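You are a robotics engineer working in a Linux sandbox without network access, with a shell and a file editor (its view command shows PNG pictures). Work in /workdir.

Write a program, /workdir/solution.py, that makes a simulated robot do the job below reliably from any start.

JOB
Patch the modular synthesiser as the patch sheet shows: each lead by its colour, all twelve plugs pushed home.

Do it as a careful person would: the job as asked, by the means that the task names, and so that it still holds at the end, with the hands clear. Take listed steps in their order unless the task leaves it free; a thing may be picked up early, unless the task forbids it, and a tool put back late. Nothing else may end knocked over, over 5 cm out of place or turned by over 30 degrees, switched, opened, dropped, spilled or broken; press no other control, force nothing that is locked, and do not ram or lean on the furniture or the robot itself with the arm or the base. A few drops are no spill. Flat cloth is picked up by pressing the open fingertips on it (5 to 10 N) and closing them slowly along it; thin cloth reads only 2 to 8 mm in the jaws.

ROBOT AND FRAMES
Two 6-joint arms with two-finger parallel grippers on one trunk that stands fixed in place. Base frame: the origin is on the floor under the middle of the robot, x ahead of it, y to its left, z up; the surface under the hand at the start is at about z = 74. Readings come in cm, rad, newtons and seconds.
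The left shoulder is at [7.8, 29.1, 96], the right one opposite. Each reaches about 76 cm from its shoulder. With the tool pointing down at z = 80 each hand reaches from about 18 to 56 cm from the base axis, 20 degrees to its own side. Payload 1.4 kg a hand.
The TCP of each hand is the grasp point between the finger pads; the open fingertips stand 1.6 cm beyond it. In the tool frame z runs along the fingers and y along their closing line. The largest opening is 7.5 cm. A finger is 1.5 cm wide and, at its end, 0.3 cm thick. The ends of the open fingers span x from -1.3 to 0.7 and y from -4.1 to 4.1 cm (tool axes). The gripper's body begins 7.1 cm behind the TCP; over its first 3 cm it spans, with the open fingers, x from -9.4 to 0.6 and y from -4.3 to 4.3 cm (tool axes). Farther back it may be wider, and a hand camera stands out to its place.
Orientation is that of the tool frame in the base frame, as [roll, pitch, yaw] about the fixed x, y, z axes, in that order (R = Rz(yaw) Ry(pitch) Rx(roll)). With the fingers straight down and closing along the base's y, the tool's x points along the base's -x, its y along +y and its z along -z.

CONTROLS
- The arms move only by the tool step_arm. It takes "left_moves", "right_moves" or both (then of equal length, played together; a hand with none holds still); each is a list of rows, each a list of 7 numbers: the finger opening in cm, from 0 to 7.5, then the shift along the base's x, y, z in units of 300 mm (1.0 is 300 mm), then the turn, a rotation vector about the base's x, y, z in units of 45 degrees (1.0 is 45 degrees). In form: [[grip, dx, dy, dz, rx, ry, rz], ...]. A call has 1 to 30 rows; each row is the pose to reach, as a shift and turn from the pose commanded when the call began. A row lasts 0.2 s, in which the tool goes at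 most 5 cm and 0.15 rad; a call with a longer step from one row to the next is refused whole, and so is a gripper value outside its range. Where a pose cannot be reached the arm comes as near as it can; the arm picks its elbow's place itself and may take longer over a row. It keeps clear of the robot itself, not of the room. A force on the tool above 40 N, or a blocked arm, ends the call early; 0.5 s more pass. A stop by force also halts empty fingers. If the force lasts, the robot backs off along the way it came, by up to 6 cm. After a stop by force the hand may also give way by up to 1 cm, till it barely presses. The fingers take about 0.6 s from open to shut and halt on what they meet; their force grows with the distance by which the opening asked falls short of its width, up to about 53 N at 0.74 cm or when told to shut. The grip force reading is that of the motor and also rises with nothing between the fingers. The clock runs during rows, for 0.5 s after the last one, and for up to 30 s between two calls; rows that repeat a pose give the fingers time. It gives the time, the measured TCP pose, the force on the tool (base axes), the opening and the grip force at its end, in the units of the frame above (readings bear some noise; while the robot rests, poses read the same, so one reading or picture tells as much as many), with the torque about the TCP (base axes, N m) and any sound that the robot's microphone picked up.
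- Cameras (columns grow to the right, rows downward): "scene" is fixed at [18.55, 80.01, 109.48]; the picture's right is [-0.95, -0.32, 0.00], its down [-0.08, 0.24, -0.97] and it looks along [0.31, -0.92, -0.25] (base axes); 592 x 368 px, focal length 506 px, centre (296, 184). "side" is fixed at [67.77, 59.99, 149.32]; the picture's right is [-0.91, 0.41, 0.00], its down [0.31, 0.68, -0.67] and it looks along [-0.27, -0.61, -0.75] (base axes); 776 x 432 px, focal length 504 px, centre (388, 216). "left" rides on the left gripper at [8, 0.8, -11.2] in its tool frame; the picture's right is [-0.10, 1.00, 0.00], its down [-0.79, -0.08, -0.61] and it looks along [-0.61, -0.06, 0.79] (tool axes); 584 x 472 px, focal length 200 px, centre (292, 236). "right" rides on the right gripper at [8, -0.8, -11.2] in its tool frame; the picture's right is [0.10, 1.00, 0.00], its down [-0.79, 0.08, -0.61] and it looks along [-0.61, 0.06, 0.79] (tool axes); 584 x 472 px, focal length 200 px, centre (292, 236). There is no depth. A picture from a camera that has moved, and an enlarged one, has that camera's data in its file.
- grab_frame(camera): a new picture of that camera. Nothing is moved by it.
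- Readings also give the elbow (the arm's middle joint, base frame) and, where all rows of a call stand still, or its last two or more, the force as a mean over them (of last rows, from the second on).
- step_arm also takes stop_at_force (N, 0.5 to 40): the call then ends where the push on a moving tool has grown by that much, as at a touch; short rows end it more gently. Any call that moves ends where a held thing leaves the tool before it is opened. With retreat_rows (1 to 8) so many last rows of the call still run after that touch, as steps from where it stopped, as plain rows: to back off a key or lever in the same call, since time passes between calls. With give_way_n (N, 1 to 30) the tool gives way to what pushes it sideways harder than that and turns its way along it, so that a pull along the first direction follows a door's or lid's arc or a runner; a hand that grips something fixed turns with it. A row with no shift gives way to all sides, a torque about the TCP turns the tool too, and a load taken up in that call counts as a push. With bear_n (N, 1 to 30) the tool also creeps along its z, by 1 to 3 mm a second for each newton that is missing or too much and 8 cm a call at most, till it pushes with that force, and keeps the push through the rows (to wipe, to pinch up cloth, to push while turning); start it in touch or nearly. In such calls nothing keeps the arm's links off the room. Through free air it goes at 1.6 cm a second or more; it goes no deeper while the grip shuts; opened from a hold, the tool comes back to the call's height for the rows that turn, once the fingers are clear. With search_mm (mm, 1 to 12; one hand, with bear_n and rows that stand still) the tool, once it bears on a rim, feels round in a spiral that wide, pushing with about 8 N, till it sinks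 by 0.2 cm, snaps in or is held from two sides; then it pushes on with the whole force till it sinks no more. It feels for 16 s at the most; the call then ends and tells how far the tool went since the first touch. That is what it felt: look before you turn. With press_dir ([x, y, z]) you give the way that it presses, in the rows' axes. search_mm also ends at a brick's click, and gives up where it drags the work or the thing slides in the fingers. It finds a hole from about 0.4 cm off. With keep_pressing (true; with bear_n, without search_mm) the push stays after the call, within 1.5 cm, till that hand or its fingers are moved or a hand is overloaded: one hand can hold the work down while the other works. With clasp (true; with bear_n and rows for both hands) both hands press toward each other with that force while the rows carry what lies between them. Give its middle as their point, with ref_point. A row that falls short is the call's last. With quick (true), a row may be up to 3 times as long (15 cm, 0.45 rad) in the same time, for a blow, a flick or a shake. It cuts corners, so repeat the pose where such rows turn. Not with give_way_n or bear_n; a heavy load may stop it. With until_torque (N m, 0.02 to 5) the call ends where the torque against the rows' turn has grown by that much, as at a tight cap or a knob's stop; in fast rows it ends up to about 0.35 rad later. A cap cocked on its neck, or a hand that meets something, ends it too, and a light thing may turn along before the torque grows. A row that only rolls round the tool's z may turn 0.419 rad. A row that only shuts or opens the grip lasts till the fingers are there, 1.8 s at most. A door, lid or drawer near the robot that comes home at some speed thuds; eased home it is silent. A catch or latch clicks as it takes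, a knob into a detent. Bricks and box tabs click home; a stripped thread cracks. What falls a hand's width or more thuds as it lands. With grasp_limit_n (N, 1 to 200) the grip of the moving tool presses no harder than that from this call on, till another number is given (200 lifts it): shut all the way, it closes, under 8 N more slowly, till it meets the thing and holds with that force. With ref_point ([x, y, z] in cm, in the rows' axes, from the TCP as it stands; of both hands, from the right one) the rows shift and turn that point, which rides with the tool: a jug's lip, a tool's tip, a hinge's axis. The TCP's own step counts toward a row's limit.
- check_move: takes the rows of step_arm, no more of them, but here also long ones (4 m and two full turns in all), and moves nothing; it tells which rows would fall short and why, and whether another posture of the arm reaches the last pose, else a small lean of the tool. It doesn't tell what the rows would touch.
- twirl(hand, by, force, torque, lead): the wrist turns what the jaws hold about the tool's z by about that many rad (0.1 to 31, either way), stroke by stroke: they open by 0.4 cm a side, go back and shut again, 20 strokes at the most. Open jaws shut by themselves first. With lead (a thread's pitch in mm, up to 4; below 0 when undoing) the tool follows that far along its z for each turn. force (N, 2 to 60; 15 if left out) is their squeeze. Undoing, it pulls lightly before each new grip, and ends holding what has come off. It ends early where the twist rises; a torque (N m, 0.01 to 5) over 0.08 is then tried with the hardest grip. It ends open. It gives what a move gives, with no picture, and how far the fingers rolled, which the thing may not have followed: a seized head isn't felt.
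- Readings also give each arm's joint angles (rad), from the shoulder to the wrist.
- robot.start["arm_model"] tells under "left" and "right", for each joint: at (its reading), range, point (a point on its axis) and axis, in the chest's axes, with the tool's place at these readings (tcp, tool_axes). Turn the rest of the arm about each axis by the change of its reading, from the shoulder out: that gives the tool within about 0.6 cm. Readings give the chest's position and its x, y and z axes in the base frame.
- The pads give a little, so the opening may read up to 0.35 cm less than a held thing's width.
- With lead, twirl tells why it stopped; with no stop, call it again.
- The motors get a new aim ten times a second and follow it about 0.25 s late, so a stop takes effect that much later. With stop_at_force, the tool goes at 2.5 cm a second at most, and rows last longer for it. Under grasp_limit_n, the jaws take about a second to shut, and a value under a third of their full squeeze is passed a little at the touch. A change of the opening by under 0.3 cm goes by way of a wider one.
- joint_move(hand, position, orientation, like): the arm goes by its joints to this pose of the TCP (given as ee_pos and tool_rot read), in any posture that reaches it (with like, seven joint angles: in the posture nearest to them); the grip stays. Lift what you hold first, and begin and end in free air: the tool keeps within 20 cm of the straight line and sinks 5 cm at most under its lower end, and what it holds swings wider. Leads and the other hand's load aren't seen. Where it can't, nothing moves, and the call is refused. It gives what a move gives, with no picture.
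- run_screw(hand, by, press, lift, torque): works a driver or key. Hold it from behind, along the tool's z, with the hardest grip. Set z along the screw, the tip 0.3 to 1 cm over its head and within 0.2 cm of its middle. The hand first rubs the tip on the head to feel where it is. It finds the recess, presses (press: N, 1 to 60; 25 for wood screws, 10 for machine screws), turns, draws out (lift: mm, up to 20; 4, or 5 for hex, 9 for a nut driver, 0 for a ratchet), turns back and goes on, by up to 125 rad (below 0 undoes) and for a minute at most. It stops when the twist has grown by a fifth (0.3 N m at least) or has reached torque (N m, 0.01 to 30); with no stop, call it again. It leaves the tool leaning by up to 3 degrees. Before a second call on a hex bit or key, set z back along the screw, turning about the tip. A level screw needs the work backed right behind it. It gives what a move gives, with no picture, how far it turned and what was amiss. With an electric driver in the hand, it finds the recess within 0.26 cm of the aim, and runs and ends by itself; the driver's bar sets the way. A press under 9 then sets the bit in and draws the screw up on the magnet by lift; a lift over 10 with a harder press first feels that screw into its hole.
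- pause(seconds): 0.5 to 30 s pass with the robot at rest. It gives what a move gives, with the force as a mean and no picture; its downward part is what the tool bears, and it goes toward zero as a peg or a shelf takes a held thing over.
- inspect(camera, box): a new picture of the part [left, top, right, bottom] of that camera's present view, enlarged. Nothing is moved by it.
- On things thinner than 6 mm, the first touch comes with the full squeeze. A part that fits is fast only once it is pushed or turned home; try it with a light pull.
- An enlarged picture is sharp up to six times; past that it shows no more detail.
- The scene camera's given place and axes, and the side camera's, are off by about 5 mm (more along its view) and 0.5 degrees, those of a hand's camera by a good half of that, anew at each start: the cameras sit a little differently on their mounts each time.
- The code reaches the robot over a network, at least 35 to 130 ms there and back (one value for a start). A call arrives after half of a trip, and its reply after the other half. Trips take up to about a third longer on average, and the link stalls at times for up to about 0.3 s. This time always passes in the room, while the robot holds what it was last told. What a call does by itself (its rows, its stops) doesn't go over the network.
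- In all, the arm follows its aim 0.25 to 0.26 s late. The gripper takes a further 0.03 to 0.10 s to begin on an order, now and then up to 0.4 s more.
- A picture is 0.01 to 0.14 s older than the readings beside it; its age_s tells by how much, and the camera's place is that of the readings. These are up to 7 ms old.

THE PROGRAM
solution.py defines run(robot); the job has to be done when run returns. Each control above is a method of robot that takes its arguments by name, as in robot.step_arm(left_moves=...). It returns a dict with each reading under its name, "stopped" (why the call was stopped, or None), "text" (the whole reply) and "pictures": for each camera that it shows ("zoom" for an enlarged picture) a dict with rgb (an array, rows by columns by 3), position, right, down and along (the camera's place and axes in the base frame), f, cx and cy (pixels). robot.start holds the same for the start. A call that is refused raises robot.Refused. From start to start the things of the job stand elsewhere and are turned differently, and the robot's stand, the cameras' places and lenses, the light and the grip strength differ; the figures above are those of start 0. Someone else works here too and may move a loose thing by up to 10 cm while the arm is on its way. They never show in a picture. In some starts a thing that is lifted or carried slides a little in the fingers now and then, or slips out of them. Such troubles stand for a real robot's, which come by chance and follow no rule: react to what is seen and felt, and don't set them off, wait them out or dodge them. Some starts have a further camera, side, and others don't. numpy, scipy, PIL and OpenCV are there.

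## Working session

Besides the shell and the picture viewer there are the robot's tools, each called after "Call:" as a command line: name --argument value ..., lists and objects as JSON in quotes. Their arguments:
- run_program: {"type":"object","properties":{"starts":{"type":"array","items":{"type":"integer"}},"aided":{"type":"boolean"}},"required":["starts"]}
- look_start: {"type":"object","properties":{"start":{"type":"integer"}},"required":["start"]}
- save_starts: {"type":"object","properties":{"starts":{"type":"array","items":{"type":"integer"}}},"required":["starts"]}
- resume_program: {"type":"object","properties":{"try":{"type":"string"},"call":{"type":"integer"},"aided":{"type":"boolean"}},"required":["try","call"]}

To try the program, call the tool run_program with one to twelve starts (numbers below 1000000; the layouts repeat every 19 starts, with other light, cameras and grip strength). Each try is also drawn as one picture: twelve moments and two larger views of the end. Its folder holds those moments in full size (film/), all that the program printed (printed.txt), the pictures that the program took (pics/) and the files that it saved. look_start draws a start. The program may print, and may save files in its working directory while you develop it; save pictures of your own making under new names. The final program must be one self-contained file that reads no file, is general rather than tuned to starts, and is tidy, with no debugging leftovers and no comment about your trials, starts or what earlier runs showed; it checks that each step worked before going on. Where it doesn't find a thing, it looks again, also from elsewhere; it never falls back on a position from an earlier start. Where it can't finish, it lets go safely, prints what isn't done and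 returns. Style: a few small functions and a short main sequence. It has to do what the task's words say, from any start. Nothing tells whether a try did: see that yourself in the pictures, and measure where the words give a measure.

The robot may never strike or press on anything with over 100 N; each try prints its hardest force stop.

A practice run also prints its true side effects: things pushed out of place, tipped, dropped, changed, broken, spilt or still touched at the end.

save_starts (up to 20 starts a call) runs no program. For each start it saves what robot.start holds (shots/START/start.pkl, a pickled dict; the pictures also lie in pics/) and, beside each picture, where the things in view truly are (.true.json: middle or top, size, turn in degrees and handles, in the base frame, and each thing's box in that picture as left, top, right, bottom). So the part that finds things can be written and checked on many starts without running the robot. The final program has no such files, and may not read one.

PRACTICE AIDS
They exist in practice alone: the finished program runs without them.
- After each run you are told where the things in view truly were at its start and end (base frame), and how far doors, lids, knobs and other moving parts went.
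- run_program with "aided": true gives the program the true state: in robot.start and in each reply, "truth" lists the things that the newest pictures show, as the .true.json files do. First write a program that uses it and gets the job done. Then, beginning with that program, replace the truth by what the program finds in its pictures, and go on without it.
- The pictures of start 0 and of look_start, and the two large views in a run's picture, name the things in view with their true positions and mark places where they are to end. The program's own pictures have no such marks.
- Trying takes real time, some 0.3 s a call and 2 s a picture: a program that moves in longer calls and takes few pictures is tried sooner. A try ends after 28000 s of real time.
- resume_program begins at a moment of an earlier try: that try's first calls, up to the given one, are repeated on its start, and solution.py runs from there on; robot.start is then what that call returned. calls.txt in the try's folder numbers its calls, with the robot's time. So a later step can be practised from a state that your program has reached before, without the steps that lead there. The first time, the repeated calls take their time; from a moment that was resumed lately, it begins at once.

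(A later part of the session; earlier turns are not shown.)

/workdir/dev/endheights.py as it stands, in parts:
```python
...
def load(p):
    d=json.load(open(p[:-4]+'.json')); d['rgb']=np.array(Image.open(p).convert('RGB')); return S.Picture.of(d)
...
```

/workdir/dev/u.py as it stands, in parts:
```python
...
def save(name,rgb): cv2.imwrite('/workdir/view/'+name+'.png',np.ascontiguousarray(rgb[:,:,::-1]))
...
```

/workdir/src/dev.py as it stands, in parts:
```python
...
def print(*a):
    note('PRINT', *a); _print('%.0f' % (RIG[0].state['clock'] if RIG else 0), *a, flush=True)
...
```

Call:
run_program --starts '[270,272,274,275,277,281,284,266,267,271,276,280]' --aided false

```text
start 270: the program ran to its end; ended at 820 s after 532 calls; force stops 0; side effects: none; picture: runs/027_start270/film.png
truly, at the start (base frame, cm): red patch lead middle [28.0, -1.0, 74.3]; red plug middle [28.3, 12.2, 74.6], turned -1.0 degrees; red plug middle [27.5, -14.2, 74.6], turned 178.0 degrees; yellow patch lead middle [31.7, 7.8, 74.3]; yellow plug middle [31.2, 24.0, 74.6], turned -179.0 degrees; yellow plug middle [32.2, -8.4, 74.6], turned 2.0 degrees; blue patch lead middle [33.9, -0.2, 74.3]; blue plug middle [35.1, 17.9, 74.6], turned 176.0 degrees; blue plug middle [32.8, -18.4, 74.6], turned -3.0 degrees; green patch lead middle [66.5, -6.4, 74.3]; green plug middle [65.7, 7.8, 74.6], turned 3.0 degrees; green plug middle [67.2, -20.6, 74.6], turned -177.0 degrees; purple patch lead middle [37.2, -1.8, 74.3]; purple plug middle [38.5, 17.3, 74.6], turned 175.0 degrees; purple plug middle [36.0, -21.0, 74.6], turned -3.0 degrees; orange patch lead middle [62.3, 0.9, 74.3]
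truly, at the end (base frame, cm): red patch lead middle [50.6, 16.8, 87.1]; red plug middle [50.0, 17.1, 80.0], turned 102.0 degrees; red plug middle [50.2, 13.5, 80.0], turned 168.0 degrees; yellow patch lead middle [49.4, 13.4, 88.5]; yellow plug middle [46.5, 18.6, 80.1], turned 48.0 degrees; yellow plug middle [50.5, 6.6, 80.0], turned -170.0 degrees; blue patch lead middle [51.4, 2.1, 88.9]; blue plug middle [50.4, 10.1, 80.0], turned 84.0 degrees; blue plug middle [51.2, -7.4, 80.0], turned 167.0 degrees; green patch lead middle [47.8, -5.5, 87.9]; green plug middle [47.6, -2.3, 80.0], turned -84.0 degrees; green plug middle [47.9, -9.3, 80.1], turned -94.0 degrees; purple patch lead middle [49.1, -5.1, 88.8]; purple plug middle [47.2, 4.6, 80.1], turned 65.0 degrees; purple plug middle [48.3, -16.3, 80.0], turned 178.0 degrees; orange patch lead middle [52.4, -12.3, 87.5]
All twelve plugs are home.

start 272: the program ran to its end; ended at 767 s after 506 calls; force stops 0; side effects: none; picture: runs/027_start272/film.png
truly, at the start (base frame, cm): red patch lead middle [33.9, -13.9, 74.3]; red plug middle [33.7, -0.7, 74.6], turned 1.0 degrees; red plug middle [33.9, -27.1, 74.6], turned 180.0 degrees; yellow patch lead middle [37.3, -7.0, 74.3]; yellow plug middle [37.4, 9.2, 74.6], turned 180.0 degrees; yellow plug middle [37.4, -23.2, 74.6], turned 0.0 degrees; blue patch lead middle [40.3, -9.1, 74.3]; blue plug middle [40.4, 9.1, 74.6], turned 180.0 degrees; blue plug middle [40.4, -27.3, 74.6], turned 0.0 degrees; green patch lead middle [72.3, -17.6, 74.3]; green plug middle [71.4, -3.4, 74.6], turned 4.0 degrees; green plug middle [72.9, -31.8, 74.6], turned -177.0 degrees; purple patch lead middle [43.3, -9.7, 74.3]; purple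 plug middle [43.3, 9.5, 74.6], turned 179.0 degrees; purple plug middle [43.3, -28.9, 74.6], turned 1.0 degrees; orange patch lead middle [67.9, -11.2, 74.3]
truly, at the end (base frame, cm): red patch lead middle [55.3, 5.1, 87.3]; red plug middle [54.8, 6.1, 80.0], turned 40.0 degrees; red plug middle [54.5, 2.6, 80.0], turned 163.0 degrees; yellow patch lead middle [53.5, 2.5, 88.4]; yellow plug middle [51.6, 8.1, 80.0], turned 59.0 degrees; yellow plug middle [53.9, -4.4, 80.0], turned 168.0 degrees; blue patch lead middle [54.1, -8.8, 88.9]; blue plug middle [54.2, -0.9, 80.0], turned 68.0 degrees; blue plug middle [52.7, -18.3, 80.0], turned 167.0 degrees; green patch lead middle [49.9, -14.7, 87.5]; green plug middle [49.2, -19.8, 80.0], turned 123.0 degrees; green plug middle [49.8, -12.8, 80.0], turned 98.0 degrees; purple patch lead middle [50.5, -15.5, 88.9]; purple plug middle [50.4, -5.8, 80.1], turned 35.0 degrees; purple plug middle [48.6, -26.8, 80.1], turned -175.0 degrees; orange patch lead middle [53.0, -22.2, 87.2]
All twelve plugs are home.

start 274: the program ran to its end; ended at 734 s after 481 calls; force stops 0; side effects: none; picture: runs/027_start274/film.png
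truly, at the start (base frame, cm): red patch lead middle [34.4, -4.2, 74.3]; red plug middle [34.5, 9.0, 74.6], turned 0.0 degrees; red plug middle [34.2, -17.4, 74.6], turned 179.0 degrees; yellow patch lead middle [37.3, -7.0, 74.3]; yellow plug middle [37.4, 9.2, 74.6], turned 180.0 degrees; yellow plug middle [37.4, -23.2, 74.6], turned 0.0 degrees; blue patch lead middle [40.3, -9.1, 74.3]; blue plug middle [40.4, 9.1, 74.6], turned 180.0 degrees; blue plug middle [40.4, -27.3, 74.6], turned 0.0 degrees; green patch lead middle [71.8, -5.8, 74.3]; green plug middle [72.5, 8.3, 74.6], turned -3.0 degrees; green plug middle [70.9, -20.0, 74.6], turned 176.0 degrees; purple patch lead middle [43.3, -9.7, 74.3]; purple plug middle [43.3, 9.5, 74.6], turned 179.0 degrees; purple plug middle [43.3, -28.9, 74.6], turned 1.0 degrees; orange patch lead middle [69.0, -13.4, 74.3]
truly, at the end (base frame, cm): red patch lead middle [53.6, 5.0, 87.2]; red plug middle [53.3, 5.6, 80.0], turned 66.0 degrees; red plug middle [53.1, 2.1, 80.0], turned 168.0 degrees; yellow patch lead middle [52.2, 2.0, 88.5]; yellow plug middle [50.0, 7.5, 80.0], turned 54.0 degrees; yellow plug middle [52.8, -4.9, 80.0], turned -180.0 degrees; blue patch lead middle [50.9, -9.4, 88.6]; blue plug middle [53.0, -1.4, 80.0], turned 82.0 degrees; blue plug middle [52.2, -18.9, 80.0], turned 172.0 degrees; green patch lead middle [49.9, -15.7, 86.6]; green plug middle [48.7, -20.5, 80.0], turned 28.0 degrees; green plug middle [49.1, -13.5, 80.1], turned -101.0 degrees; purple patch lead middle [49.1, -16.1, 89.0]; purple plug middle [49.3, -6.5, 80.1], turned 37.0 degrees; purple plug middle [48.4, -27.5, 80.1], turned -164.0 degrees; orange patch lead middle [53.4, -23.0, 87.0]
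Trouble: the green plug isn't seen to sit well in the jaws
All twelve plugs are home.

start 275: the program ran to its end; ended at 925 s after 588 calls; force stops 0; side effects: none; picture: runs/027_start275/film.png
truly, at the start (base frame, cm): red patch lead middle [33.5, -11.8, 74.3]; red plug middle [34.0, 1.4, 74.6], turned -2.0 degrees; red plug middle [32.8, -25.0, 74.6], turned 177.0 degrees; yellow patch lead middle [36.5, -0.2, 74.3]; yellow plug middle [36.3, 16.0, 74.6], turned -179.0 degrees; yellow plug middle [36.9, -16.4, 74.6], turned 2.0 degrees; blue patch lead middle [40.3, -4.1, 74.3]; blue plug middle [40.4, 14.1, 74.6], turned 180.0 degrees; blue plug middle [40.4, -22.3, 74.6], turned 0.0 degrees; green patch lead middle [69.7, -12.5, 74.3]; green plug middle [69.6, 1.7, 74.6], turned 1.0 degrees; green plug middle [69.7, -26.7, 74.6], turned 180.0 degrees; purple patch lead middle [44.3, -3.1, 74.3]; purple plug middle [45.1, 16.1, 74.6], turned 176.0 degrees; purple plug middle [43.6, -22.2, 74.6], turned -1.0 degrees; orange patch lead middle [67.3, -1.3, 74.3]
truly, at the end (base frame, cm): red patch lead middle [54.3, 9.5, 86.8]; red plug middle [53.6, 13.1, 80.0], turned 8.0 degrees; red plug middle [53.8, 9.6, 80.0], turned 135.0 degrees; yellow patch lead middle [53.4, 8.0, 88.3]; yellow plug middle [50.1, 14.7, 80.0], turned 7.0 degrees; yellow plug middle [54.2, 2.6, 80.0], turned 107.0 degrees; blue patch lead middle [55.3, -1.8, 88.9]; blue plug middle [54.0, 6.1, 80.0], turned 72.0 degrees; blue plug middle [55.1, -11.3, 80.0], turned 176.0 degrees; green patch lead middle [50.2, -9.1, 83.8]; green plug middle [51.4, -6.3, 80.1], turned 40.0 degrees; green plug middle [51.8, -13.3, 80.0], turned 146.0 degrees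; purple patch lead middle [52.8, -9.1, 88.7]; purple plug middle [50.9, 0.7, 80.0], turned 129.0 degrees; purple plug middle [52.2, -20.3, 80.0], turned -164.0 degrees; orange patch lead middle [53.8, -15.7, 86.8]
Trouble: the jaws didn't close on the plug alone
Trouble: the orange plug isn't seen to sit well in the jaws
Trouble: the jaws didn't close on the plug alone
All twelve plugs are home.

start 277: the program ran to its end; ended at 749 s after 464 calls; force stops 0; side effects: none; picture: runs/027_start277/film.png
truly, at the start (base frame, cm): red patch lead middle [32.5, -15.3, 74.3]; red plug middle [32.4, -2.1, 74.6], turned 0.0 degrees; red plug middle [32.4, -28.5, 74.6], turned 180.0 degrees; yellow patch lead middle [34.8, -10.8, 74.3]; yellow plug middle [34.0, 5.4, 74.6], turned -177.0 degrees; yellow plug middle [34.4, -26.9, 74.6], turned -7.0 degrees; blue patch lead middle [37.8, -17.2, 74.3]; blue plug middle [39.5, 0.9, 74.6], turned 174.0 degrees; blue plug middle [36.2, -35.4, 74.6], turned -8.0 degrees; green patch lead middle [70.3, -12.0, 74.3]; green plug middle [70.2, 2.2, 74.6], turned 0.0 degrees; green plug middle [70.2, -26.2, 74.6], turned 180.0 degrees; purple patch lead middle [41.9, -11.4, 74.3]; purple plug middle [42.2, 7.8, 74.6], turned 178.0 degrees; purple plug middle [41.7, -30.6, 74.6], turned 0.0 degrees; orange patch lead middle [67.3, -14.1, 74.3]
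truly, at the end (base frame, cm): red patch lead middle [55.9, -4.8, 86.9]; red plug middle [56.0, -1.2, 80.0], turned -18.0 degrees; red plug middle [55.6, -4.7, 80.0], turned 136.0 degrees; yellow patch lead middle [54.6, -4.9, 88.5]; yellow plug middle [52.8, 0.9, 80.0], turned 46.0 degrees; yellow plug middle [54.9, -11.7, 80.0], turned 171.0 degrees; blue patch lead middle [54.8, -16.1, 88.9]; blue plug middle [55.2, -8.2, 80.0], turned 57.0 degrees; blue plug middle [53.3, -25.6, 80.0], turned 169.0 degrees; green patch lead middle [50.7, -22.2, 87.8]; green plug middle [50.5, -19.9, 80.1], turned -55.0 degrees; green plug middle [49.7, -26.9, 80.1], turned -83.0 degrees; purple patch lead middle [51.1, -22.6, 88.9]; purple plug middle [51.2, -13.0, 80.0], turned 52.0 degrees; purple plug middle [48.9, -33.9, 80.1], turned -177.0 degrees; orange patch lead middle [53.2, -29.1, 87.1]
All twelve plugs are home.

start 281: the program ran to its end; ended at 1262 s after 767 calls; force stops 2, the hardest at 40 N; side effects: none; picture: runs/027_start281/film.png
truly, at the start (base frame, cm): red patch lead middle [33.4, -8.0, 74.3]; red plug middle [33.8, 5.2, 74.6], turned -2.0 degrees; red plug middle [32.8, -21.2, 74.6], turned 178.0 degrees; yellow patch lead middle [36.4, -7.1, 74.3]; yellow plug middle [37.1, 9.1, 74.6], turned 177.0 degrees; yellow plug middle [35.9, -23.3, 74.6], turned -2.0 degrees; blue patch lead middle [40.3, -9.1, 74.3]; blue plug middle [40.4, 9.1, 74.6], turned 180.0 degrees; blue plug middle [40.4, -27.3, 74.6], turned 0.0 degrees; green patch lead middle [71.0, -6.5, 74.3]; green plug middle [70.8, 7.7, 74.6], turned 1.0 degrees; green plug middle [71.1, -20.7, 74.6], turned -180.0 degrees; purple patch lead middle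 [43.9, -13.9, 74.3]; purple plug middle [43.3, 5.3, 74.6], turned -180.0 degrees; purple plug middle [44.5, -33.1, 74.6], turned 3.0 degrees; orange patch lead middle [67.6, -6.4, 74.3]
truly, at the end (base frame, cm): red patch lead middle [54.0, 4.4, 87.0]; red plug middle [53.4, 7.8, 80.0], turned 12.0 degrees; red plug middle [53.7, 4.3, 80.0], turned 142.0 degrees; yellow patch lead middle [52.9, 2.5, 88.4]; yellow plug middle [49.8, 9.2, 80.0], turned 3.0 degrees; yellow plug middle [54.4, -2.7, 80.0], turned 154.0 degrees; blue patch lead middle [51.5, -7.9, 85.3]; blue plug middle [54.0, 0.8, 80.0], turned -20.0 degrees; blue plug middle [55.7, -16.6, 80.0], turned -1.0 degrees; green patch lead middle [48.8, -15.6, 84.6]; green plug middle [51.8, -11.7, 80.1], turned -152.0 degrees; green plug middle [52.5, -18.7, 80.0], turned -53.0 degrees; purple patch lead middle [52.9, -17.5, 84.8]; purple plug middle [51.2, -4.7, 80.0], turned 3.0 degrees; purple plug middle [53.2, -25.7, 80.0], turned 145.0 degrees; orange patch lead middle [56.7, -21.1, 87.4]
Trouble: the green plug isn't where it was seen
Trouble: the jaws didn't close on the plug alone
Trouble: the green plug isn't where it was seen
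Trouble: the jaws didn't close on the plug alone
All twelve plugs are home.

start 284: the program ran to its end; ended at 1052 s after 703 calls; force stops 0; side effects: none; picture: runs/027_start284/film.png
truly, at the start (base frame, cm): red patch lead middle [34.8, -1.3, 74.3]; red plug middle [34.9, 11.9, 74.6], turned 0.0 degrees; red plug middle [34.4, -14.5, 74.6], turned 178.0 degrees; yellow patch lead middle [35.2, 12.3, 74.3]; yellow plug middle [33.2, 28.3, 74.6], turned -173.0 degrees; yellow plug middle [37.3, -3.8, 74.6], turned 8.0 degrees; blue patch lead middle [39.1, 6.0, 74.3]; blue plug middle [39.1, 24.2, 74.6], turned 180.0 degrees; blue plug middle [39.2, -12.2, 74.6], turned 1.0 degrees; green patch lead middle [69.0, 15.4, 74.3]; green plug middle [66.3, 29.4, 74.6], turned 13.0 degrees; green plug middle [70.5, 1.3, 74.6], turned -178.0 degrees; purple patch lead middle [43.5, 7.4, 74.3]; purple plug middle [43.7, 26.6, 74.6], turned 178.0 degrees; purple plug middle [43.3, -11.8, 74.6], turned 0.0 degrees; orange patch lead middle [68.5, -1.9, 74.3]
truly, at the end (base frame, cm): red patch lead middle [54.7, 20.3, 87.4]; red plug middle [54.3, 21.2, 80.1], turned 68.0 degrees; red plug middle [54.4, 17.7, 80.0], turned 178.0 degrees; yellow patch lead middle [53.9, 15.9, 88.3]; yellow plug middle [50.8, 22.9, 80.0], turned 5.0 degrees; yellow plug middle [54.5, 10.7, 80.1], turned 97.0 degrees; blue patch lead middle [55.3, 6.2, 88.9]; blue plug middle [54.4, 14.2, 80.0], turned 70.0 degrees; blue plug middle [54.8, -3.3, 80.0], turned 170.0 degrees; green patch lead middle [49.3, -2.0, 87.4]; green plug middle [51.3, 1.9, 80.0], turned 172.0 degrees; green plug middle [51.5, -5.2, 80.0], turned -13.0 degrees; purple patch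 lead middle [53.1, -2.0, 88.8]; purple plug middle [51.2, 8.9, 80.0], turned 2.0 degrees; purple plug middle [51.7, -12.1, 80.0], turned 114.0 degrees; orange patch lead middle [55.6, -8.8, 87.5]
Trouble: the jaws didn't close on the plug alone
Trouble: the green plug didn't enter FILTER CUTOFF
Trouble: the jaws didn't close on the plug alone
All twelve plugs are home.

start 266: the program ran to its end; ended at 1170 s after 777 calls; force stops 1, the hardest at 40 N; side effects: none; picture: runs/027_start266/film.png
truly, at the start (base frame, cm): red patch lead middle [33.1, 4.4, 74.3]; red plug middle [33.0, 17.6, 74.6], turned 1.0 degrees; red plug middle [33.1, -8.8, 74.6], turned 180.0 degrees; yellow patch lead middle [36.3, -0.7, 74.3]; yellow plug middle [37.4, 15.4, 74.6], turned 176.0 degrees; yellow plug middle [35.4, -16.9, 74.6], turned -3.0 degrees; blue patch lead middle [39.9, 3.8, 74.3]; blue plug middle [39.6, 22.0, 74.6], turned -179.0 degrees; blue plug middle [40.4, -14.4, 74.6], turned 2.0 degrees; green patch lead middle [70.3, 8.0, 74.3]; green plug middle [70.2, 22.2, 74.6], turned 0.0 degrees; green plug middle [70.2, -6.2, 74.6], turned 180.0 degrees; purple patch lead middle [44.5, 6.1, 74.3]; purple plug middle [44.9, 25.3, 74.6], turned 177.0 degrees; purple plug middle [44.1, -13.0, 74.6], turned 0.0 degrees; orange patch lead middle [65.2, 2.6, 74.3]
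truly, at the end (base frame, cm): red patch lead middle [54.3, 22.7, 87.4]; red plug middle [53.8, 23.8, 80.0], turned 32.0 degrees; red plug middle [53.9, 20.2, 80.0], turned -165.0 degrees; yellow patch lead middle [53.1, 18.5, 88.4]; yellow plug middle [50.4, 25.5, 80.0], turned -2.0 degrees; yellow plug middle [53.9, 13.2, 80.0], turned 128.0 degrees; blue patch lead middle [54.2, 8.9, 88.9]; blue plug middle [53.9, 16.8, 80.0], turned 32.0 degrees; blue plug middle [54.1, -0.8, 80.0], turned 177.0 degrees; green patch lead middle [51.1, 1.1, 87.9]; green plug middle [50.6, 4.5, 80.0], turned -64.0 degrees; green plug middle [50.7, -2.6, 80.0], turned -120.0 degrees; purple patch lead middle [51.6, 0.8, 89.1]; purple plug middle [50.5, 11.5, 80.0], turned 0.0 degrees; purple plug middle [50.7, -9.5, 80.0], turned 138.0 degrees; orange patch lead middle [55.0, -7.9, 86.7]
Trouble: the right arm stopped on its way: it fell behind its aim
Trouble: the jaws didn't close on the plug alone
Trouble: the jaws didn't close on the plug alone
Trouble: the jaws didn't close on the plug alone
Trouble: the jaws didn't close on the plug alone
All twelve plugs are home.

start 267: the program ran to its end; ended at 857 s after 592 calls; force stops 0; side effects: none; picture: runs/027_start267/film.png
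truly, at the start (base frame, cm): red patch lead middle [32.8, -8.7, 74.3]; red plug middle [32.3, 4.4, 74.6], turned 2.0 degrees; red plug middle [33.2, -21.9, 74.6], turned -178.0 degrees; yellow patch lead middle [36.4, -3.0, 74.3]; yellow plug middle [35.8, 13.2, 74.6], turned -178.0 degrees; yellow plug middle [37.2, -19.2, 74.6], turned 3.0 degrees; blue patch lead middle [40.3, -4.1, 74.3]; blue plug middle [40.4, 14.1, 74.6], turned 180.0 degrees; blue plug middle [40.4, -22.3, 74.6], turned 0.0 degrees; green patch lead middle [70.9, 2.2, 74.3]; green plug middle [70.3, 16.4, 74.6], turned 2.0 degrees; green plug middle [71.2, -12.0, 74.6], turned -179.0 degrees; purple patch lead middle [43.3, -4.7, 74.3]; purple plug middle [43.3, 14.5, 74.6], turned 179.0 degrees; purple plug middle [43.3, -23.9, 74.6], turned 1.0 degrees; orange patch lead middle [68.3, -7.5, 74.3]
truly, at the end (base frame, cm): red patch lead middle [53.5, 9.2, 86.9]; red plug middle [52.5, 12.7, 80.0], turned 10.0 degrees; red plug middle [52.9, 9.1, 80.0], turned 139.0 degrees; yellow patch lead middle [52.5, 7.5, 88.4]; yellow plug middle [48.9, 14.0, 80.0], turned 10.0 degrees; yellow plug middle [53.7, 2.2, 80.0], turned 124.0 degrees; blue patch lead middle [54.9, -2.2, 88.9]; blue plug middle [53.3, 5.7, 80.0], turned 78.0 degrees; blue plug middle [55.3, -11.7, 80.0], turned 174.0 degrees; green patch lead middle [52.8, -8.4, 87.1]; green plug middle [51.3, -6.9, 80.0], turned 98.0 degrees; green plug middle [52.1, -13.8, 80.0], turned -152.0 degrees; purple patch lead middle [52.5, -9.5, 88.9]; purple plug middle [50.5, 0.1, 80.0], turned 59.0 degrees; purple plug middle [52.9, -20.8, 80.0], turned -171.0 degrees; orange patch lead middle [57.5, -18.1, 86.6]
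Trouble: the jaws didn't close on the plug alone
Trouble: no loose green plug is in view
All twelve plugs are home.

start 271: the program ran to its end; ended at 3109 s after 2127 calls; force stops 0; side effects: sy red a on the floor; sy red b on the floor; sy yellow a on the floor; sy yellow b on the floor; picture: runs/027_start271/film.png
truly, at the start (base frame, cm): red patch lead middle [33.0, -2.0, 74.3]; red plug middle [33.1, 11.2, 74.6], turned 0.0 degrees; red plug middle [32.8, -15.2, 74.6], turned 179.0 degrees; yellow patch lead middle [36.0, 1.4, 74.3]; yellow plug middle [35.9, 17.6, 74.6], turned -179.0 degrees; yellow plug middle [36.4, -14.8, 74.6], turned 1.0 degrees; blue patch lead middle [38.6, -4.7, 74.3]; blue plug middle [39.7, 13.5, 74.6], turned 176.0 degrees; blue plug middle [37.7, -22.9, 74.6], turned -3.0 degrees; green patch lead middle [65.1, -11.6, 74.5]; green plug middle [60.8, 1.9, 74.6], turned 16.0 degrees; green plug middle [67.9, -25.5, 74.6], turned -171.0 degrees; purple patch lead middle [42.8, -7.5, 74.3]; purple plug middle [42.7, 11.7, 74.6], turned 179.0 degrees; purple plug middle [42.9, -26.7, 74.6], turned 1.0 degrees; orange patch lead middle [65.0, 3.0, 74.3]
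truly, at the end (base frame, cm): red patch lead middle [21.0, 30.7, 0.3]; red plug middle [17.4, 18.1, 0.6], turned -167.0 degrees; red plug middle [26.8, 42.5, 0.6], turned -40.0 degrees; yellow patch lead middle [23.3, 33.5, 0.4]; yellow plug middle [22.8, 17.3, 0.6], turned 180.0 degrees; yellow plug middle [25.1, 49.6, 0.6], turned -8.0 degrees; blue patch lead middle [54.2, -6.4, 87.6]; blue plug middle [52.1, 5.0, 80.1], turned -2.0 degrees; blue plug middle [52.4, -12.5, 80.0], turned 131.0 degrees; green patch lead middle [50.0, -10.4, 87.7]; green plug middle [48.9, -7.3, 80.0], turned -58.0 degrees; green plug middle [49.0, -14.3, 80.1], turned -117.0 degrees; purple patch lead middle [50.4, -9.3, 88.6]; purple plug middle [48.8, -0.3, 80.1], turned 49.0 degrees; purple plug middle [49.2, -21.3, 80.1], turned -163.0 degrees; orange patch lead middle [54.0, -15.2, 85.1]
 view
Trouble: no loose red plug is in view
Trouble: no loose red plug is in view
Trouble: no loose red plug is in view
Trouble: no loose red plug is in view
Trouble: no loose red plug is in view
Trouble: no loose red plug is in view
Trouble: no loose yellow plug is in view
Trouble: no loose yellow plug is in view
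Trouble: no loose yellow plug is in view
Trouble: no loose yellow plug is in view
Trouble: no loose yellow plug is in view
Trouble: no loose yellow plug is in view
Trouble: no loose yellow plug is in view
Trouble: no loose yellow plug is in view
Trouble: no loose yellow plug is in view
Trouble: no loose yellow plug is in view
Trouble: no loose yellow plug is in view
Trouble: no loose red plug is in view
Trouble: no loose red plug is in view
Trouble: no loose red plug is in view
Trouble: no loose red plug is in view
Trouble: no loose red plug is in view
Trouble: no loose red plug is in view
Trouble: no loose red plug is in view
Trouble: no loose red plug is in view
Trouble: no loose red plug is in view
Trouble: no loose red plug is in view
Trouble: no loose red plug is in view
Trouble: no loose yellow plug is in view
Trouble: no loose yellow plug is in view
Trouble: no loose yellow plug is in view
Trouble: no loose yellow plug is in view
Trouble: no loose yellow plug is in view
Trouble: no loose yellow plug is in view
Trouble: no loose yellow plug is in view
Trouble: no loose yellow plug is in view
Trouble: no loose yellow plug is in view
Trouble: no loose yellow plug is in view
Trouble: no loose yellow plug is in view
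Trouble: no loose red plug is in view
Trouble: no loose red plug is in view
Trouble: no loose red plug is in view
Trouble: no loose red plug is in view
Trouble: no loose red plug is in view
Trouble: the red plug can't be gripped where it lies
Trouble: no loose red plug is in view
Trouble: no loose red plug is in view
Trouble: no loose red plug is in view
Trouble: no loose red plug is in view
Trouble: no loose red plug is in view
Trouble: no loose yellow plug is in view
Trouble: no loose yellow plug is in view
Trouble: no loose yellow plug is in view
Trouble: no loose yellow plug is in view
Trouble: no loose yellow plug is in view
Trouble: no loose yellow plug is in view
Trouble: no loose yellow plug is in view
Trouble: no loose yellow plug is in view
Trouble: no loose yellow plug is in view
Trouble: no loose yellow plug is in view
Trouble: no loose yellow plug is in view
Not sure to be home: SEQ PITCH, OSC PITCH, ENV GATE, SEQ GATE

start 276: the program ran to its end; ended at 1169 s after 704 calls; force stops 0; side effects: none; picture: runs/027_start276/film.png
truly, at the start (base frame, cm): red patch lead middle [33.9, 9.6, 74.3]; red plug middle [33.7, 22.8, 74.6], turned 1.0 degrees; red plug middle [33.9, -3.6, 74.6], turned 180.0 degrees; yellow patch lead middle [37.3, 8.0, 74.3]; yellow plug middle [37.4, 24.2, 74.6], turned 180.0 degrees; yellow plug middle [37.4, -8.2, 74.6], turned 0.0 degrees; blue patch lead middle [40.3, 5.9, 74.3]; blue plug middle [40.4, 24.1, 74.6], turned 180.0 degrees; blue plug middle [40.4, -12.3, 74.6], turned 0.0 degrees; green patch lead middle [74.5, 11.8, 74.3]; green plug middle [76.0, 25.9, 74.6], turned -6.0 degrees; green plug middle [72.9, -2.3, 74.6], turned 173.0 degrees; purple patch lead middle [43.3,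 5.3, 74.3]; purple plug middle [43.3, 24.5, 74.6], turned 179.0 degrees; purple plug middle [43.3, -13.9, 74.6], turned 1.0 degrees; orange patch lead middle [66.4, 3.7, 74.3]
truly, at the end (base frame, cm): red patch lead middle [56.3, 20.1, 87.1]; red plug middle [55.3, 20.4, 80.0], turned 80.0 degrees; red plug middle [55.0, 16.9, 80.0], turned -179.0 degrees; yellow patch lead middle [55.1, 17.5, 85.4]; yellow plug middle [52.1, 22.4, 80.1], turned 66.0 degrees; yellow plug middle [54.4, 9.9, 80.0], turned 179.0 degrees; blue patch lead middle [57.4, 4.7, 81.1]; blue plug middle [53.1, -4.0, 80.0], turned -152.0 degrees; blue plug middle [54.7, 13.4, 80.0], turned 1.0 degrees; green patch lead middle [50.0, -3.2, 87.2]; green plug middle [50.2, 1.5, 80.0], turned 86.0 degrees; green plug middle [49.6, -5.5, 80.0], turned -155.0 degrees; purple patch lead middle [51.0, -2.4, 89.0]; purple plug middle [50.8, 8.5, 80.0], turned -4.0 degrees; purple plug middle [49.0, -12.5, 80.0], turned 114.0 degrees; orange patch lead middle [53.3, -7.7, 87.0]
Trouble: the jaws didn't close on the plug alone
Trouble: the jaws didn't close on the plug alone
Trouble: the plug has left the jaws
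Trouble: the blue plug isn't where it was seen
Trouble: the jaws didn't close on the plug alone
All twelve plugs are home.

start 280: the program ran to its end; ended at 974 s after 606 calls; force stops 0; side effects: none; picture: runs/027_start280/film.png
truly, at the start (base frame, cm): red patch lead middle [34.0, -12.8, 74.3]; red plug middle [34.1, 0.4, 74.6], turned 0.0 degrees; red plug middle [33.7, -26.0, 74.6], turned 179.0 degrees; yellow patch lead middle [36.2, 4.3, 74.3]; yellow plug middle [35.6, 20.5, 74.6], turned -178.0 degrees; yellow plug middle [36.9, -11.9, 74.6], turned 3.0 degrees; blue patch lead middle [38.7, -4.5, 74.3]; blue plug middle [39.5, 13.7, 74.6], turned 178.0 degrees; blue plug middle [37.9, -22.7, 74.6], turned -2.0 degrees; green patch lead middle [70.7, 2.1, 74.3]; green plug middle [70.7, 16.3, 74.6], turned 0.0 degrees; green plug middle [70.6, -12.1, 74.6], turned 179.0 degrees; purple patch lead middle [41.4, 1.3, 74.3]; purple plug middle [40.1, 20.4, 74.6], turned -175.0 degrees; purple plug middle [42.9, -17.9, 74.6], turned 4.0 degrees; orange patch lead middle [66.3, 3.0, 74.3]
truly, at the end (base frame, cm): red patch lead middle [54.3, 12.1, 87.4]; red plug middle [53.8, 13.1, 80.0], turned 25.0 degrees; red plug middle [53.7, 9.5, 80.0], turned -168.0 degrees; yellow patch lead middle [53.1, 7.9, 88.3]; yellow plug middle [50.4, 14.9, 80.0], turned 2.0 degrees; yellow plug middle [53.5, 2.5, 80.0], turned 131.0 degrees; blue patch lead middle [53.7, -3.5, 89.0]; blue plug middle [53.6, 6.0, 80.0], turned -7.0 degrees; blue plug middle [53.2, -11.5, 80.0], turned 125.0 degrees; green patch lead middle [50.6, -9.5, 87.6]; green plug middle [49.7, -13.1, 80.0], turned 127.0 degrees; green plug middle [49.9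, -6.1, 80.0], turned -11.0 degrees; purple patch lead middle [50.6, -8.8, 88.8]; purple plug middle [50.1, 0.9, 80.0], turned 70.0 degrees; purple plug middle [49.6, -20.1, 80.0], turned 176.0 degrees; orange patch lead middle [54.9, -16.8, 86.9]
Trouble: the jaws didn't close on the plug alone
Trouble: the jaws didn't close on the plug alone
Trouble: the jaws didn't close on the plug alone
Trouble: the jaws didn't close on the plug alone
Trouble: the jaws didn't close on the plug alone
All twelve plugs are home.
```

View /workdir/runs/027_start271/film.png

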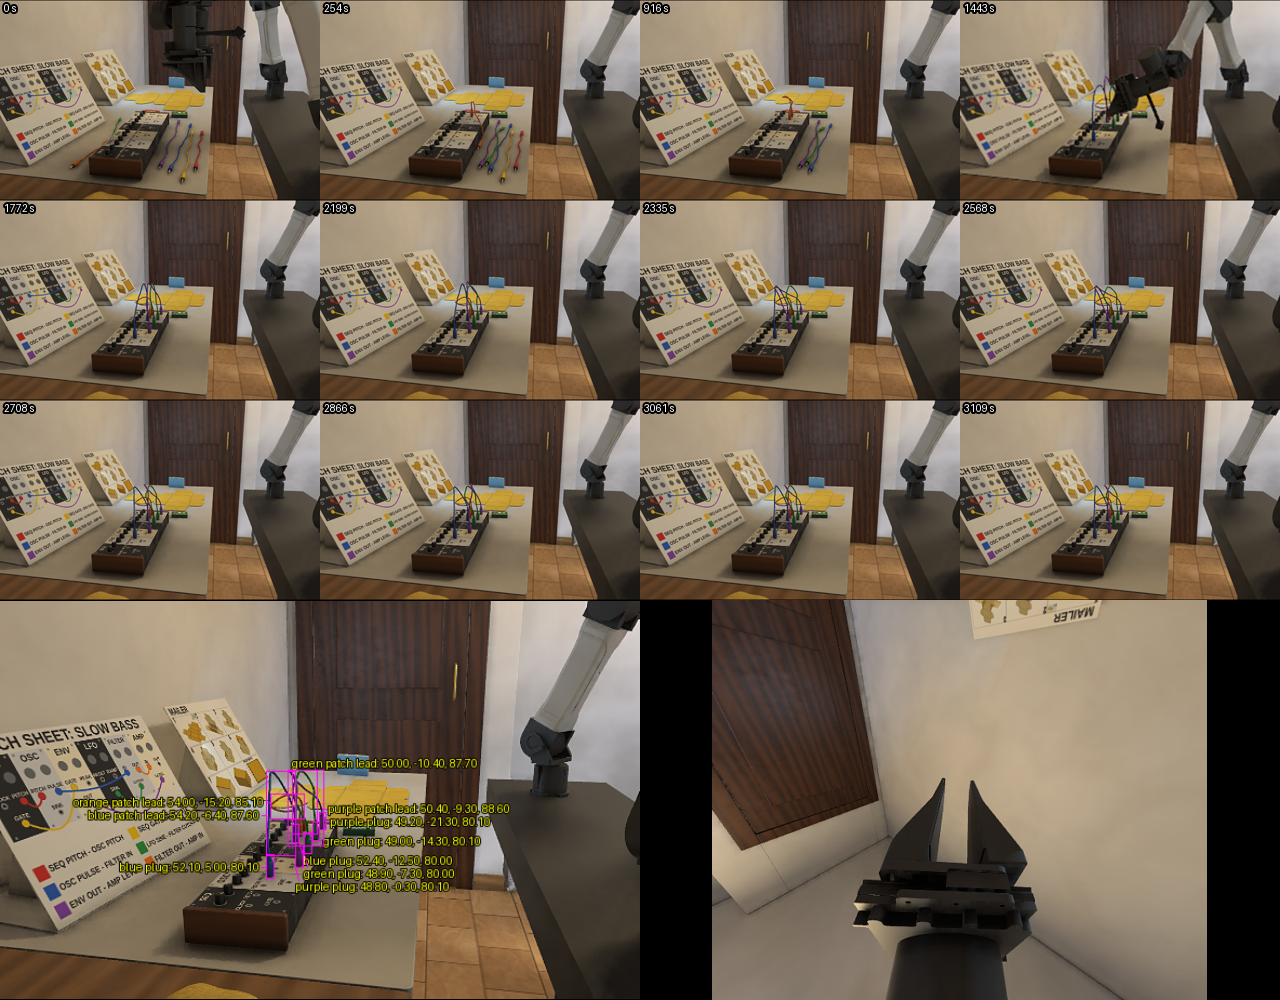

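```bash
cd /workdir; head -20 runs/027_start271/printed.txt; ls runs/027_start271/pics/*.png | xargs -n1 basename | sort -n | head -120 | tr '\n' ' '; ls runs/027_start271/film; sed -n 1,200p runs/027_start271/calls.txt | awk '{printf "%s:%s:%s ", $1,$2,substr($4,1,4)}'
```

```text
Trouble: the jaws didn't close on the plug alone
Trouble: the jaws didn't close on the plug alone
Trouble: the jaws didn't close on the plug alone
Trouble: the jaws didn't close on the plug alone
Trouble: no loose red plug is in view
Trouble: no loose red plug is in view
Trouble: no loose red plug is in view
Trouble: no loose red plug is in view
Trouble: no loose red plug is in view
Trouble: no loose red plug is in view
Trouble: no loose red plug is in view
Trouble: no loose red plug is in view
Trouble: no loose red plug is in view
Trouble: no loose red plug is in view
Trouble: no loose red plug is in view
Trouble: no loose yellow plug is in view
Trouble: no loose yellow plug is in view
Trouble: no loose yellow plug is in view
Trouble: no loose yellow plug is in view
Trouble: no loose yellow plug is in view
000_left.png 000_right.png 000_scene.png 000_side.png 005_scene.png 006_zoom.png 011_left.png 015_left.png 016_zoom.png 017_zoom.png 022_left.png 026_left.png 029_zoom.png 049_left.png 050_zoom.png 051_zoom.png 053_left.png 054_zoom.png 055_zoom.png 058_left.png 059_zoom.png 060_zoom.png 068_right.png 072_right.png 075_right.png 079_zoom.png 103_right.png 104_zoom.png 105_zoom.png 107_right.png 108_zoom.png 110_zoom.png 112_right.png 113_zoom.png 121_right.png 123_zoom.png 125_zoom.png 139_right.png 140_zoom.png 143_right.png 144_zoom.png 151_left.png 152_zoom.png 155_left.png 156_zoom.png 165_scene.png 166_zoom.png 169_right.png 170_zoom.png 173_right.png 175_right.png 177_zoom.png 187_scene.png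 188_zoom.png 190_right.png 191_zoom.png 197_left.png 199_left.png 202_zoom.png 210_right.png 213_right.png 217_zoom.png 225_scene.png 226_zoom.png 228_right.png 229_zoom.png 232_right.png 234_right.png 237_zoom.png 246_scene.png 247_zoom.png 250_right.png 251_zoom.png 258_left.png 259_zoom.png 268_left.png 269_zoom.png 272_zoom.png 292_left.png 293_zoom.png 295_zoom.png 309_left.png 311_left.png 312_zoom.png 313_zoom.png 314_zoom.png 316_left.png 324_right.png 325_zoom.png 326_zoom.png 328_right.png 331_right.png 332_zoom.png 333_zoom.png 334_zoom.png 338_scene.png 339_zoom.png 341_right.png 343_right.png 345_right.png 346_zoom.png 349_right.png 350_zoom.png 353_right.png 354_zoom.png 355_zoom.png 356_zoom.png 361_right.png 362_zoom.png 366_scene.png 367_zoom.png 370_right.png 372_right.png 374_right.png 375_zoom.png 381_left.png 384_left.png 385_zoom.png 386_zoom.png 388_left.png 00_0s.png
01_254s.png
02_916s.png
03_1443s.png
04_1772s.png
05_2199s.png
06_2335s.png
07_2568s.png
08_2708s.png
09_2866s.png
10_3061s.png
11_3109s.png
1:3.8:step 2:7.4:step 3:8.1:step 4:8.2:grab 5:8.9:insp 6:12.4:step 7:15.0:step 8:15.8:step 9:15.8:grab 10:19.7:step 11:22.7:step 12:22.7:grab 13:23.0:insp 14:23.3:insp 15:30.2:step 16:32.9:step 17:33.7:step 18:33.8:grab 19:35.8:step 20:36.6:step 21:36.6:grab 22:38.6:step 23:39.4:step 24:39.5:insp 25:41.1:step 26:43.2:step 27:44.2:step 28:45.8:step 29:50.6:step 30:54.6:step 31:55.3:step 32:58.1:step 33:60.6:step 34:62.0:step 35:63.2:step 36:64.2:step 37:65.7:step 38:70.0:step 39:70.1:grab 40:70.6:insp 41:71.0:insp 42:72.9:step 43:73.0:grab 44:73.6:insp 45:74.1:insp 46:76.7:step 47:76.7:grab 48:77.1:insp 49:77.5:insp 50:85.5:step 51:88.5:step 52:89.3:step 53:93.5:step 54:94.2:step 55:94.3:grab 56:98.6:step 57:99.4:step 58:99.5:grab 59:101.5:step 60:102.4:step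 61:102.5:grab 62:104.6:step 63:105.4:step 64:105.4:insp 65:107.2:step 66:108.0:step 67:109.0:step 68:109.7:step 69:110.7:step 70:111.5:step 71:113.6:step 72:114.6:step 73:116.2:step 74:121.0:step 75:125.2:step 76:125.9:step 77:128.7:step 78:131.2:step 79:132.6:step 80:133.8:step 81:134.8:step 82:136.2:step 83:139.8:step 84:139.9:grab 85:140.5:insp 86:140.8:insp 87:142.9:step 88:142.9:grab 89:143.3:insp 90:143.7:insp 91:147.7:step 92:147.7:grab 93:148.1:insp 94:149.8:step 95:151.9:step 96:152.9:step 97:154.5:step 98:159.1:step 99:159.9:step 100:159.9:grab 101:160.3:insp 102:161.5:step 103:161.5:insp 104:162.8:step 105:163.8:step 106:168.5:step 107:170.3:step 108:172.6:step 109:173.3:step 110:174.6:step 111:176.2:step 112:176.9:step 113:180.5:step 114:181.3:step 115:181.3:grab 116:181.9:insp 117:187.9:step 118:188.6:step 119:188.7:grab 120:188.9:insp 121:195.0:step 122:197.6:step 123:198.3:step 124:201.3:step 125:204.3:step 126:204.3:grab 127:204.7:insp 128:209.1:step 129:209.2:grab 130:209.4:insp 131:211.1:step 132:213.3:step 133:214.2:step 134:215.2:step 135:216.8:step 136:219.8:step 137:222.5:step 138:222.6:grab 139:222.7:insp 140:227.3:step 141:228.1:step 142:228.1:grab 143:228.7:insp 144:235.6:step 145:235.6:grab 146:237.4:step 147:237.5:grab 148:239.7:step 149:239.7:insp 150:241.4:step 151:242.3:step 152:244.5:step 153:245.7:step 154:246.6:step 155:248.0:step 156:251.0:step 157:253.9:step 158:253.9:grab 159:254.0:insp 160:258.6:step 161:258.7:grab 162:259.3:insp 163:265.8:step 164:268.9:step 165:271.9:step 166:272.7:step 167:272.7:grab 168:274.9:step 169:275.0:grab 170:277.5:step 171:278.2:step 172:278.3:insp 173:285.2:step 174:287.9:step 175:288.7:step 176:291.7:step 177:294.6:step 178:295.4:step 179:295.5:grab 180:297.5:step 181:298.2:step 182:298.3:grab 183:300.6:step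 184:301.4:step 185:301.4:insp 186:303.1:step 187:305.3:step 188:306.4:step 189:307.4:step 190:308.8:step 191:311.8:step 192:314.6:step 193:314.6:grab 194:314.7:insp 195:319.3:step 196:319.3:grab 197:319.8:insp 198:327.5:step 199:328.3:step 200:328.3:grab 
```

```bash
cd /workdir; cat > dev/seq.py <<'E'
import sys,glob,json
from PIL import Image, ImageDraw
d,lo,hi,kinds,out=sys.argv[1],int(sys.argv[2]),int(sys.argv[3]),sys.argv[4].split(','),sys.argv[5]
cols=int(sys.argv[6]) if len(sys.argv)>6 else 4
pics=sorted(glob.glob(d+'/pics/*.png'),key=lambda p:int(p.split('/')[-1].split('_')[0]))
pics=[p for p in pics if lo<=int(p.split('/')[-1].split('_')[0])<=hi and p.split('_')[-1][:-4] in kinds]
W=1920//cols; H=W*472//584
M=Image.new('RGB',(cols*W,H*((len(pics)+cols-1)//cols)))
for k,p in enumerate(pics):
    im=Image.open(p).convert('RGB'); im.thumbnail((W,H),Image.LANCZOS) if im.width>W else None
    if im.width<W: im=im.resize((W,im.height*W//im.width),Image.LANCZOS)
    ImageDraw.Draw(im).text((3,3),p.split('/')[-1]+' '+str([round(v) for v in json.load(open(p[:-4]+'.json'))['position']]),fill=(255,0,255))
    M.paste(im,((k%cols)*W,(k//cols)*H))
M.save(out); print(len(pics),M.size)
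E
python3 dev/seq.py runs/027_start271 160 350 scene,left,right tmp/s1.png 5
```

```text
30 (1920, 1860)
```

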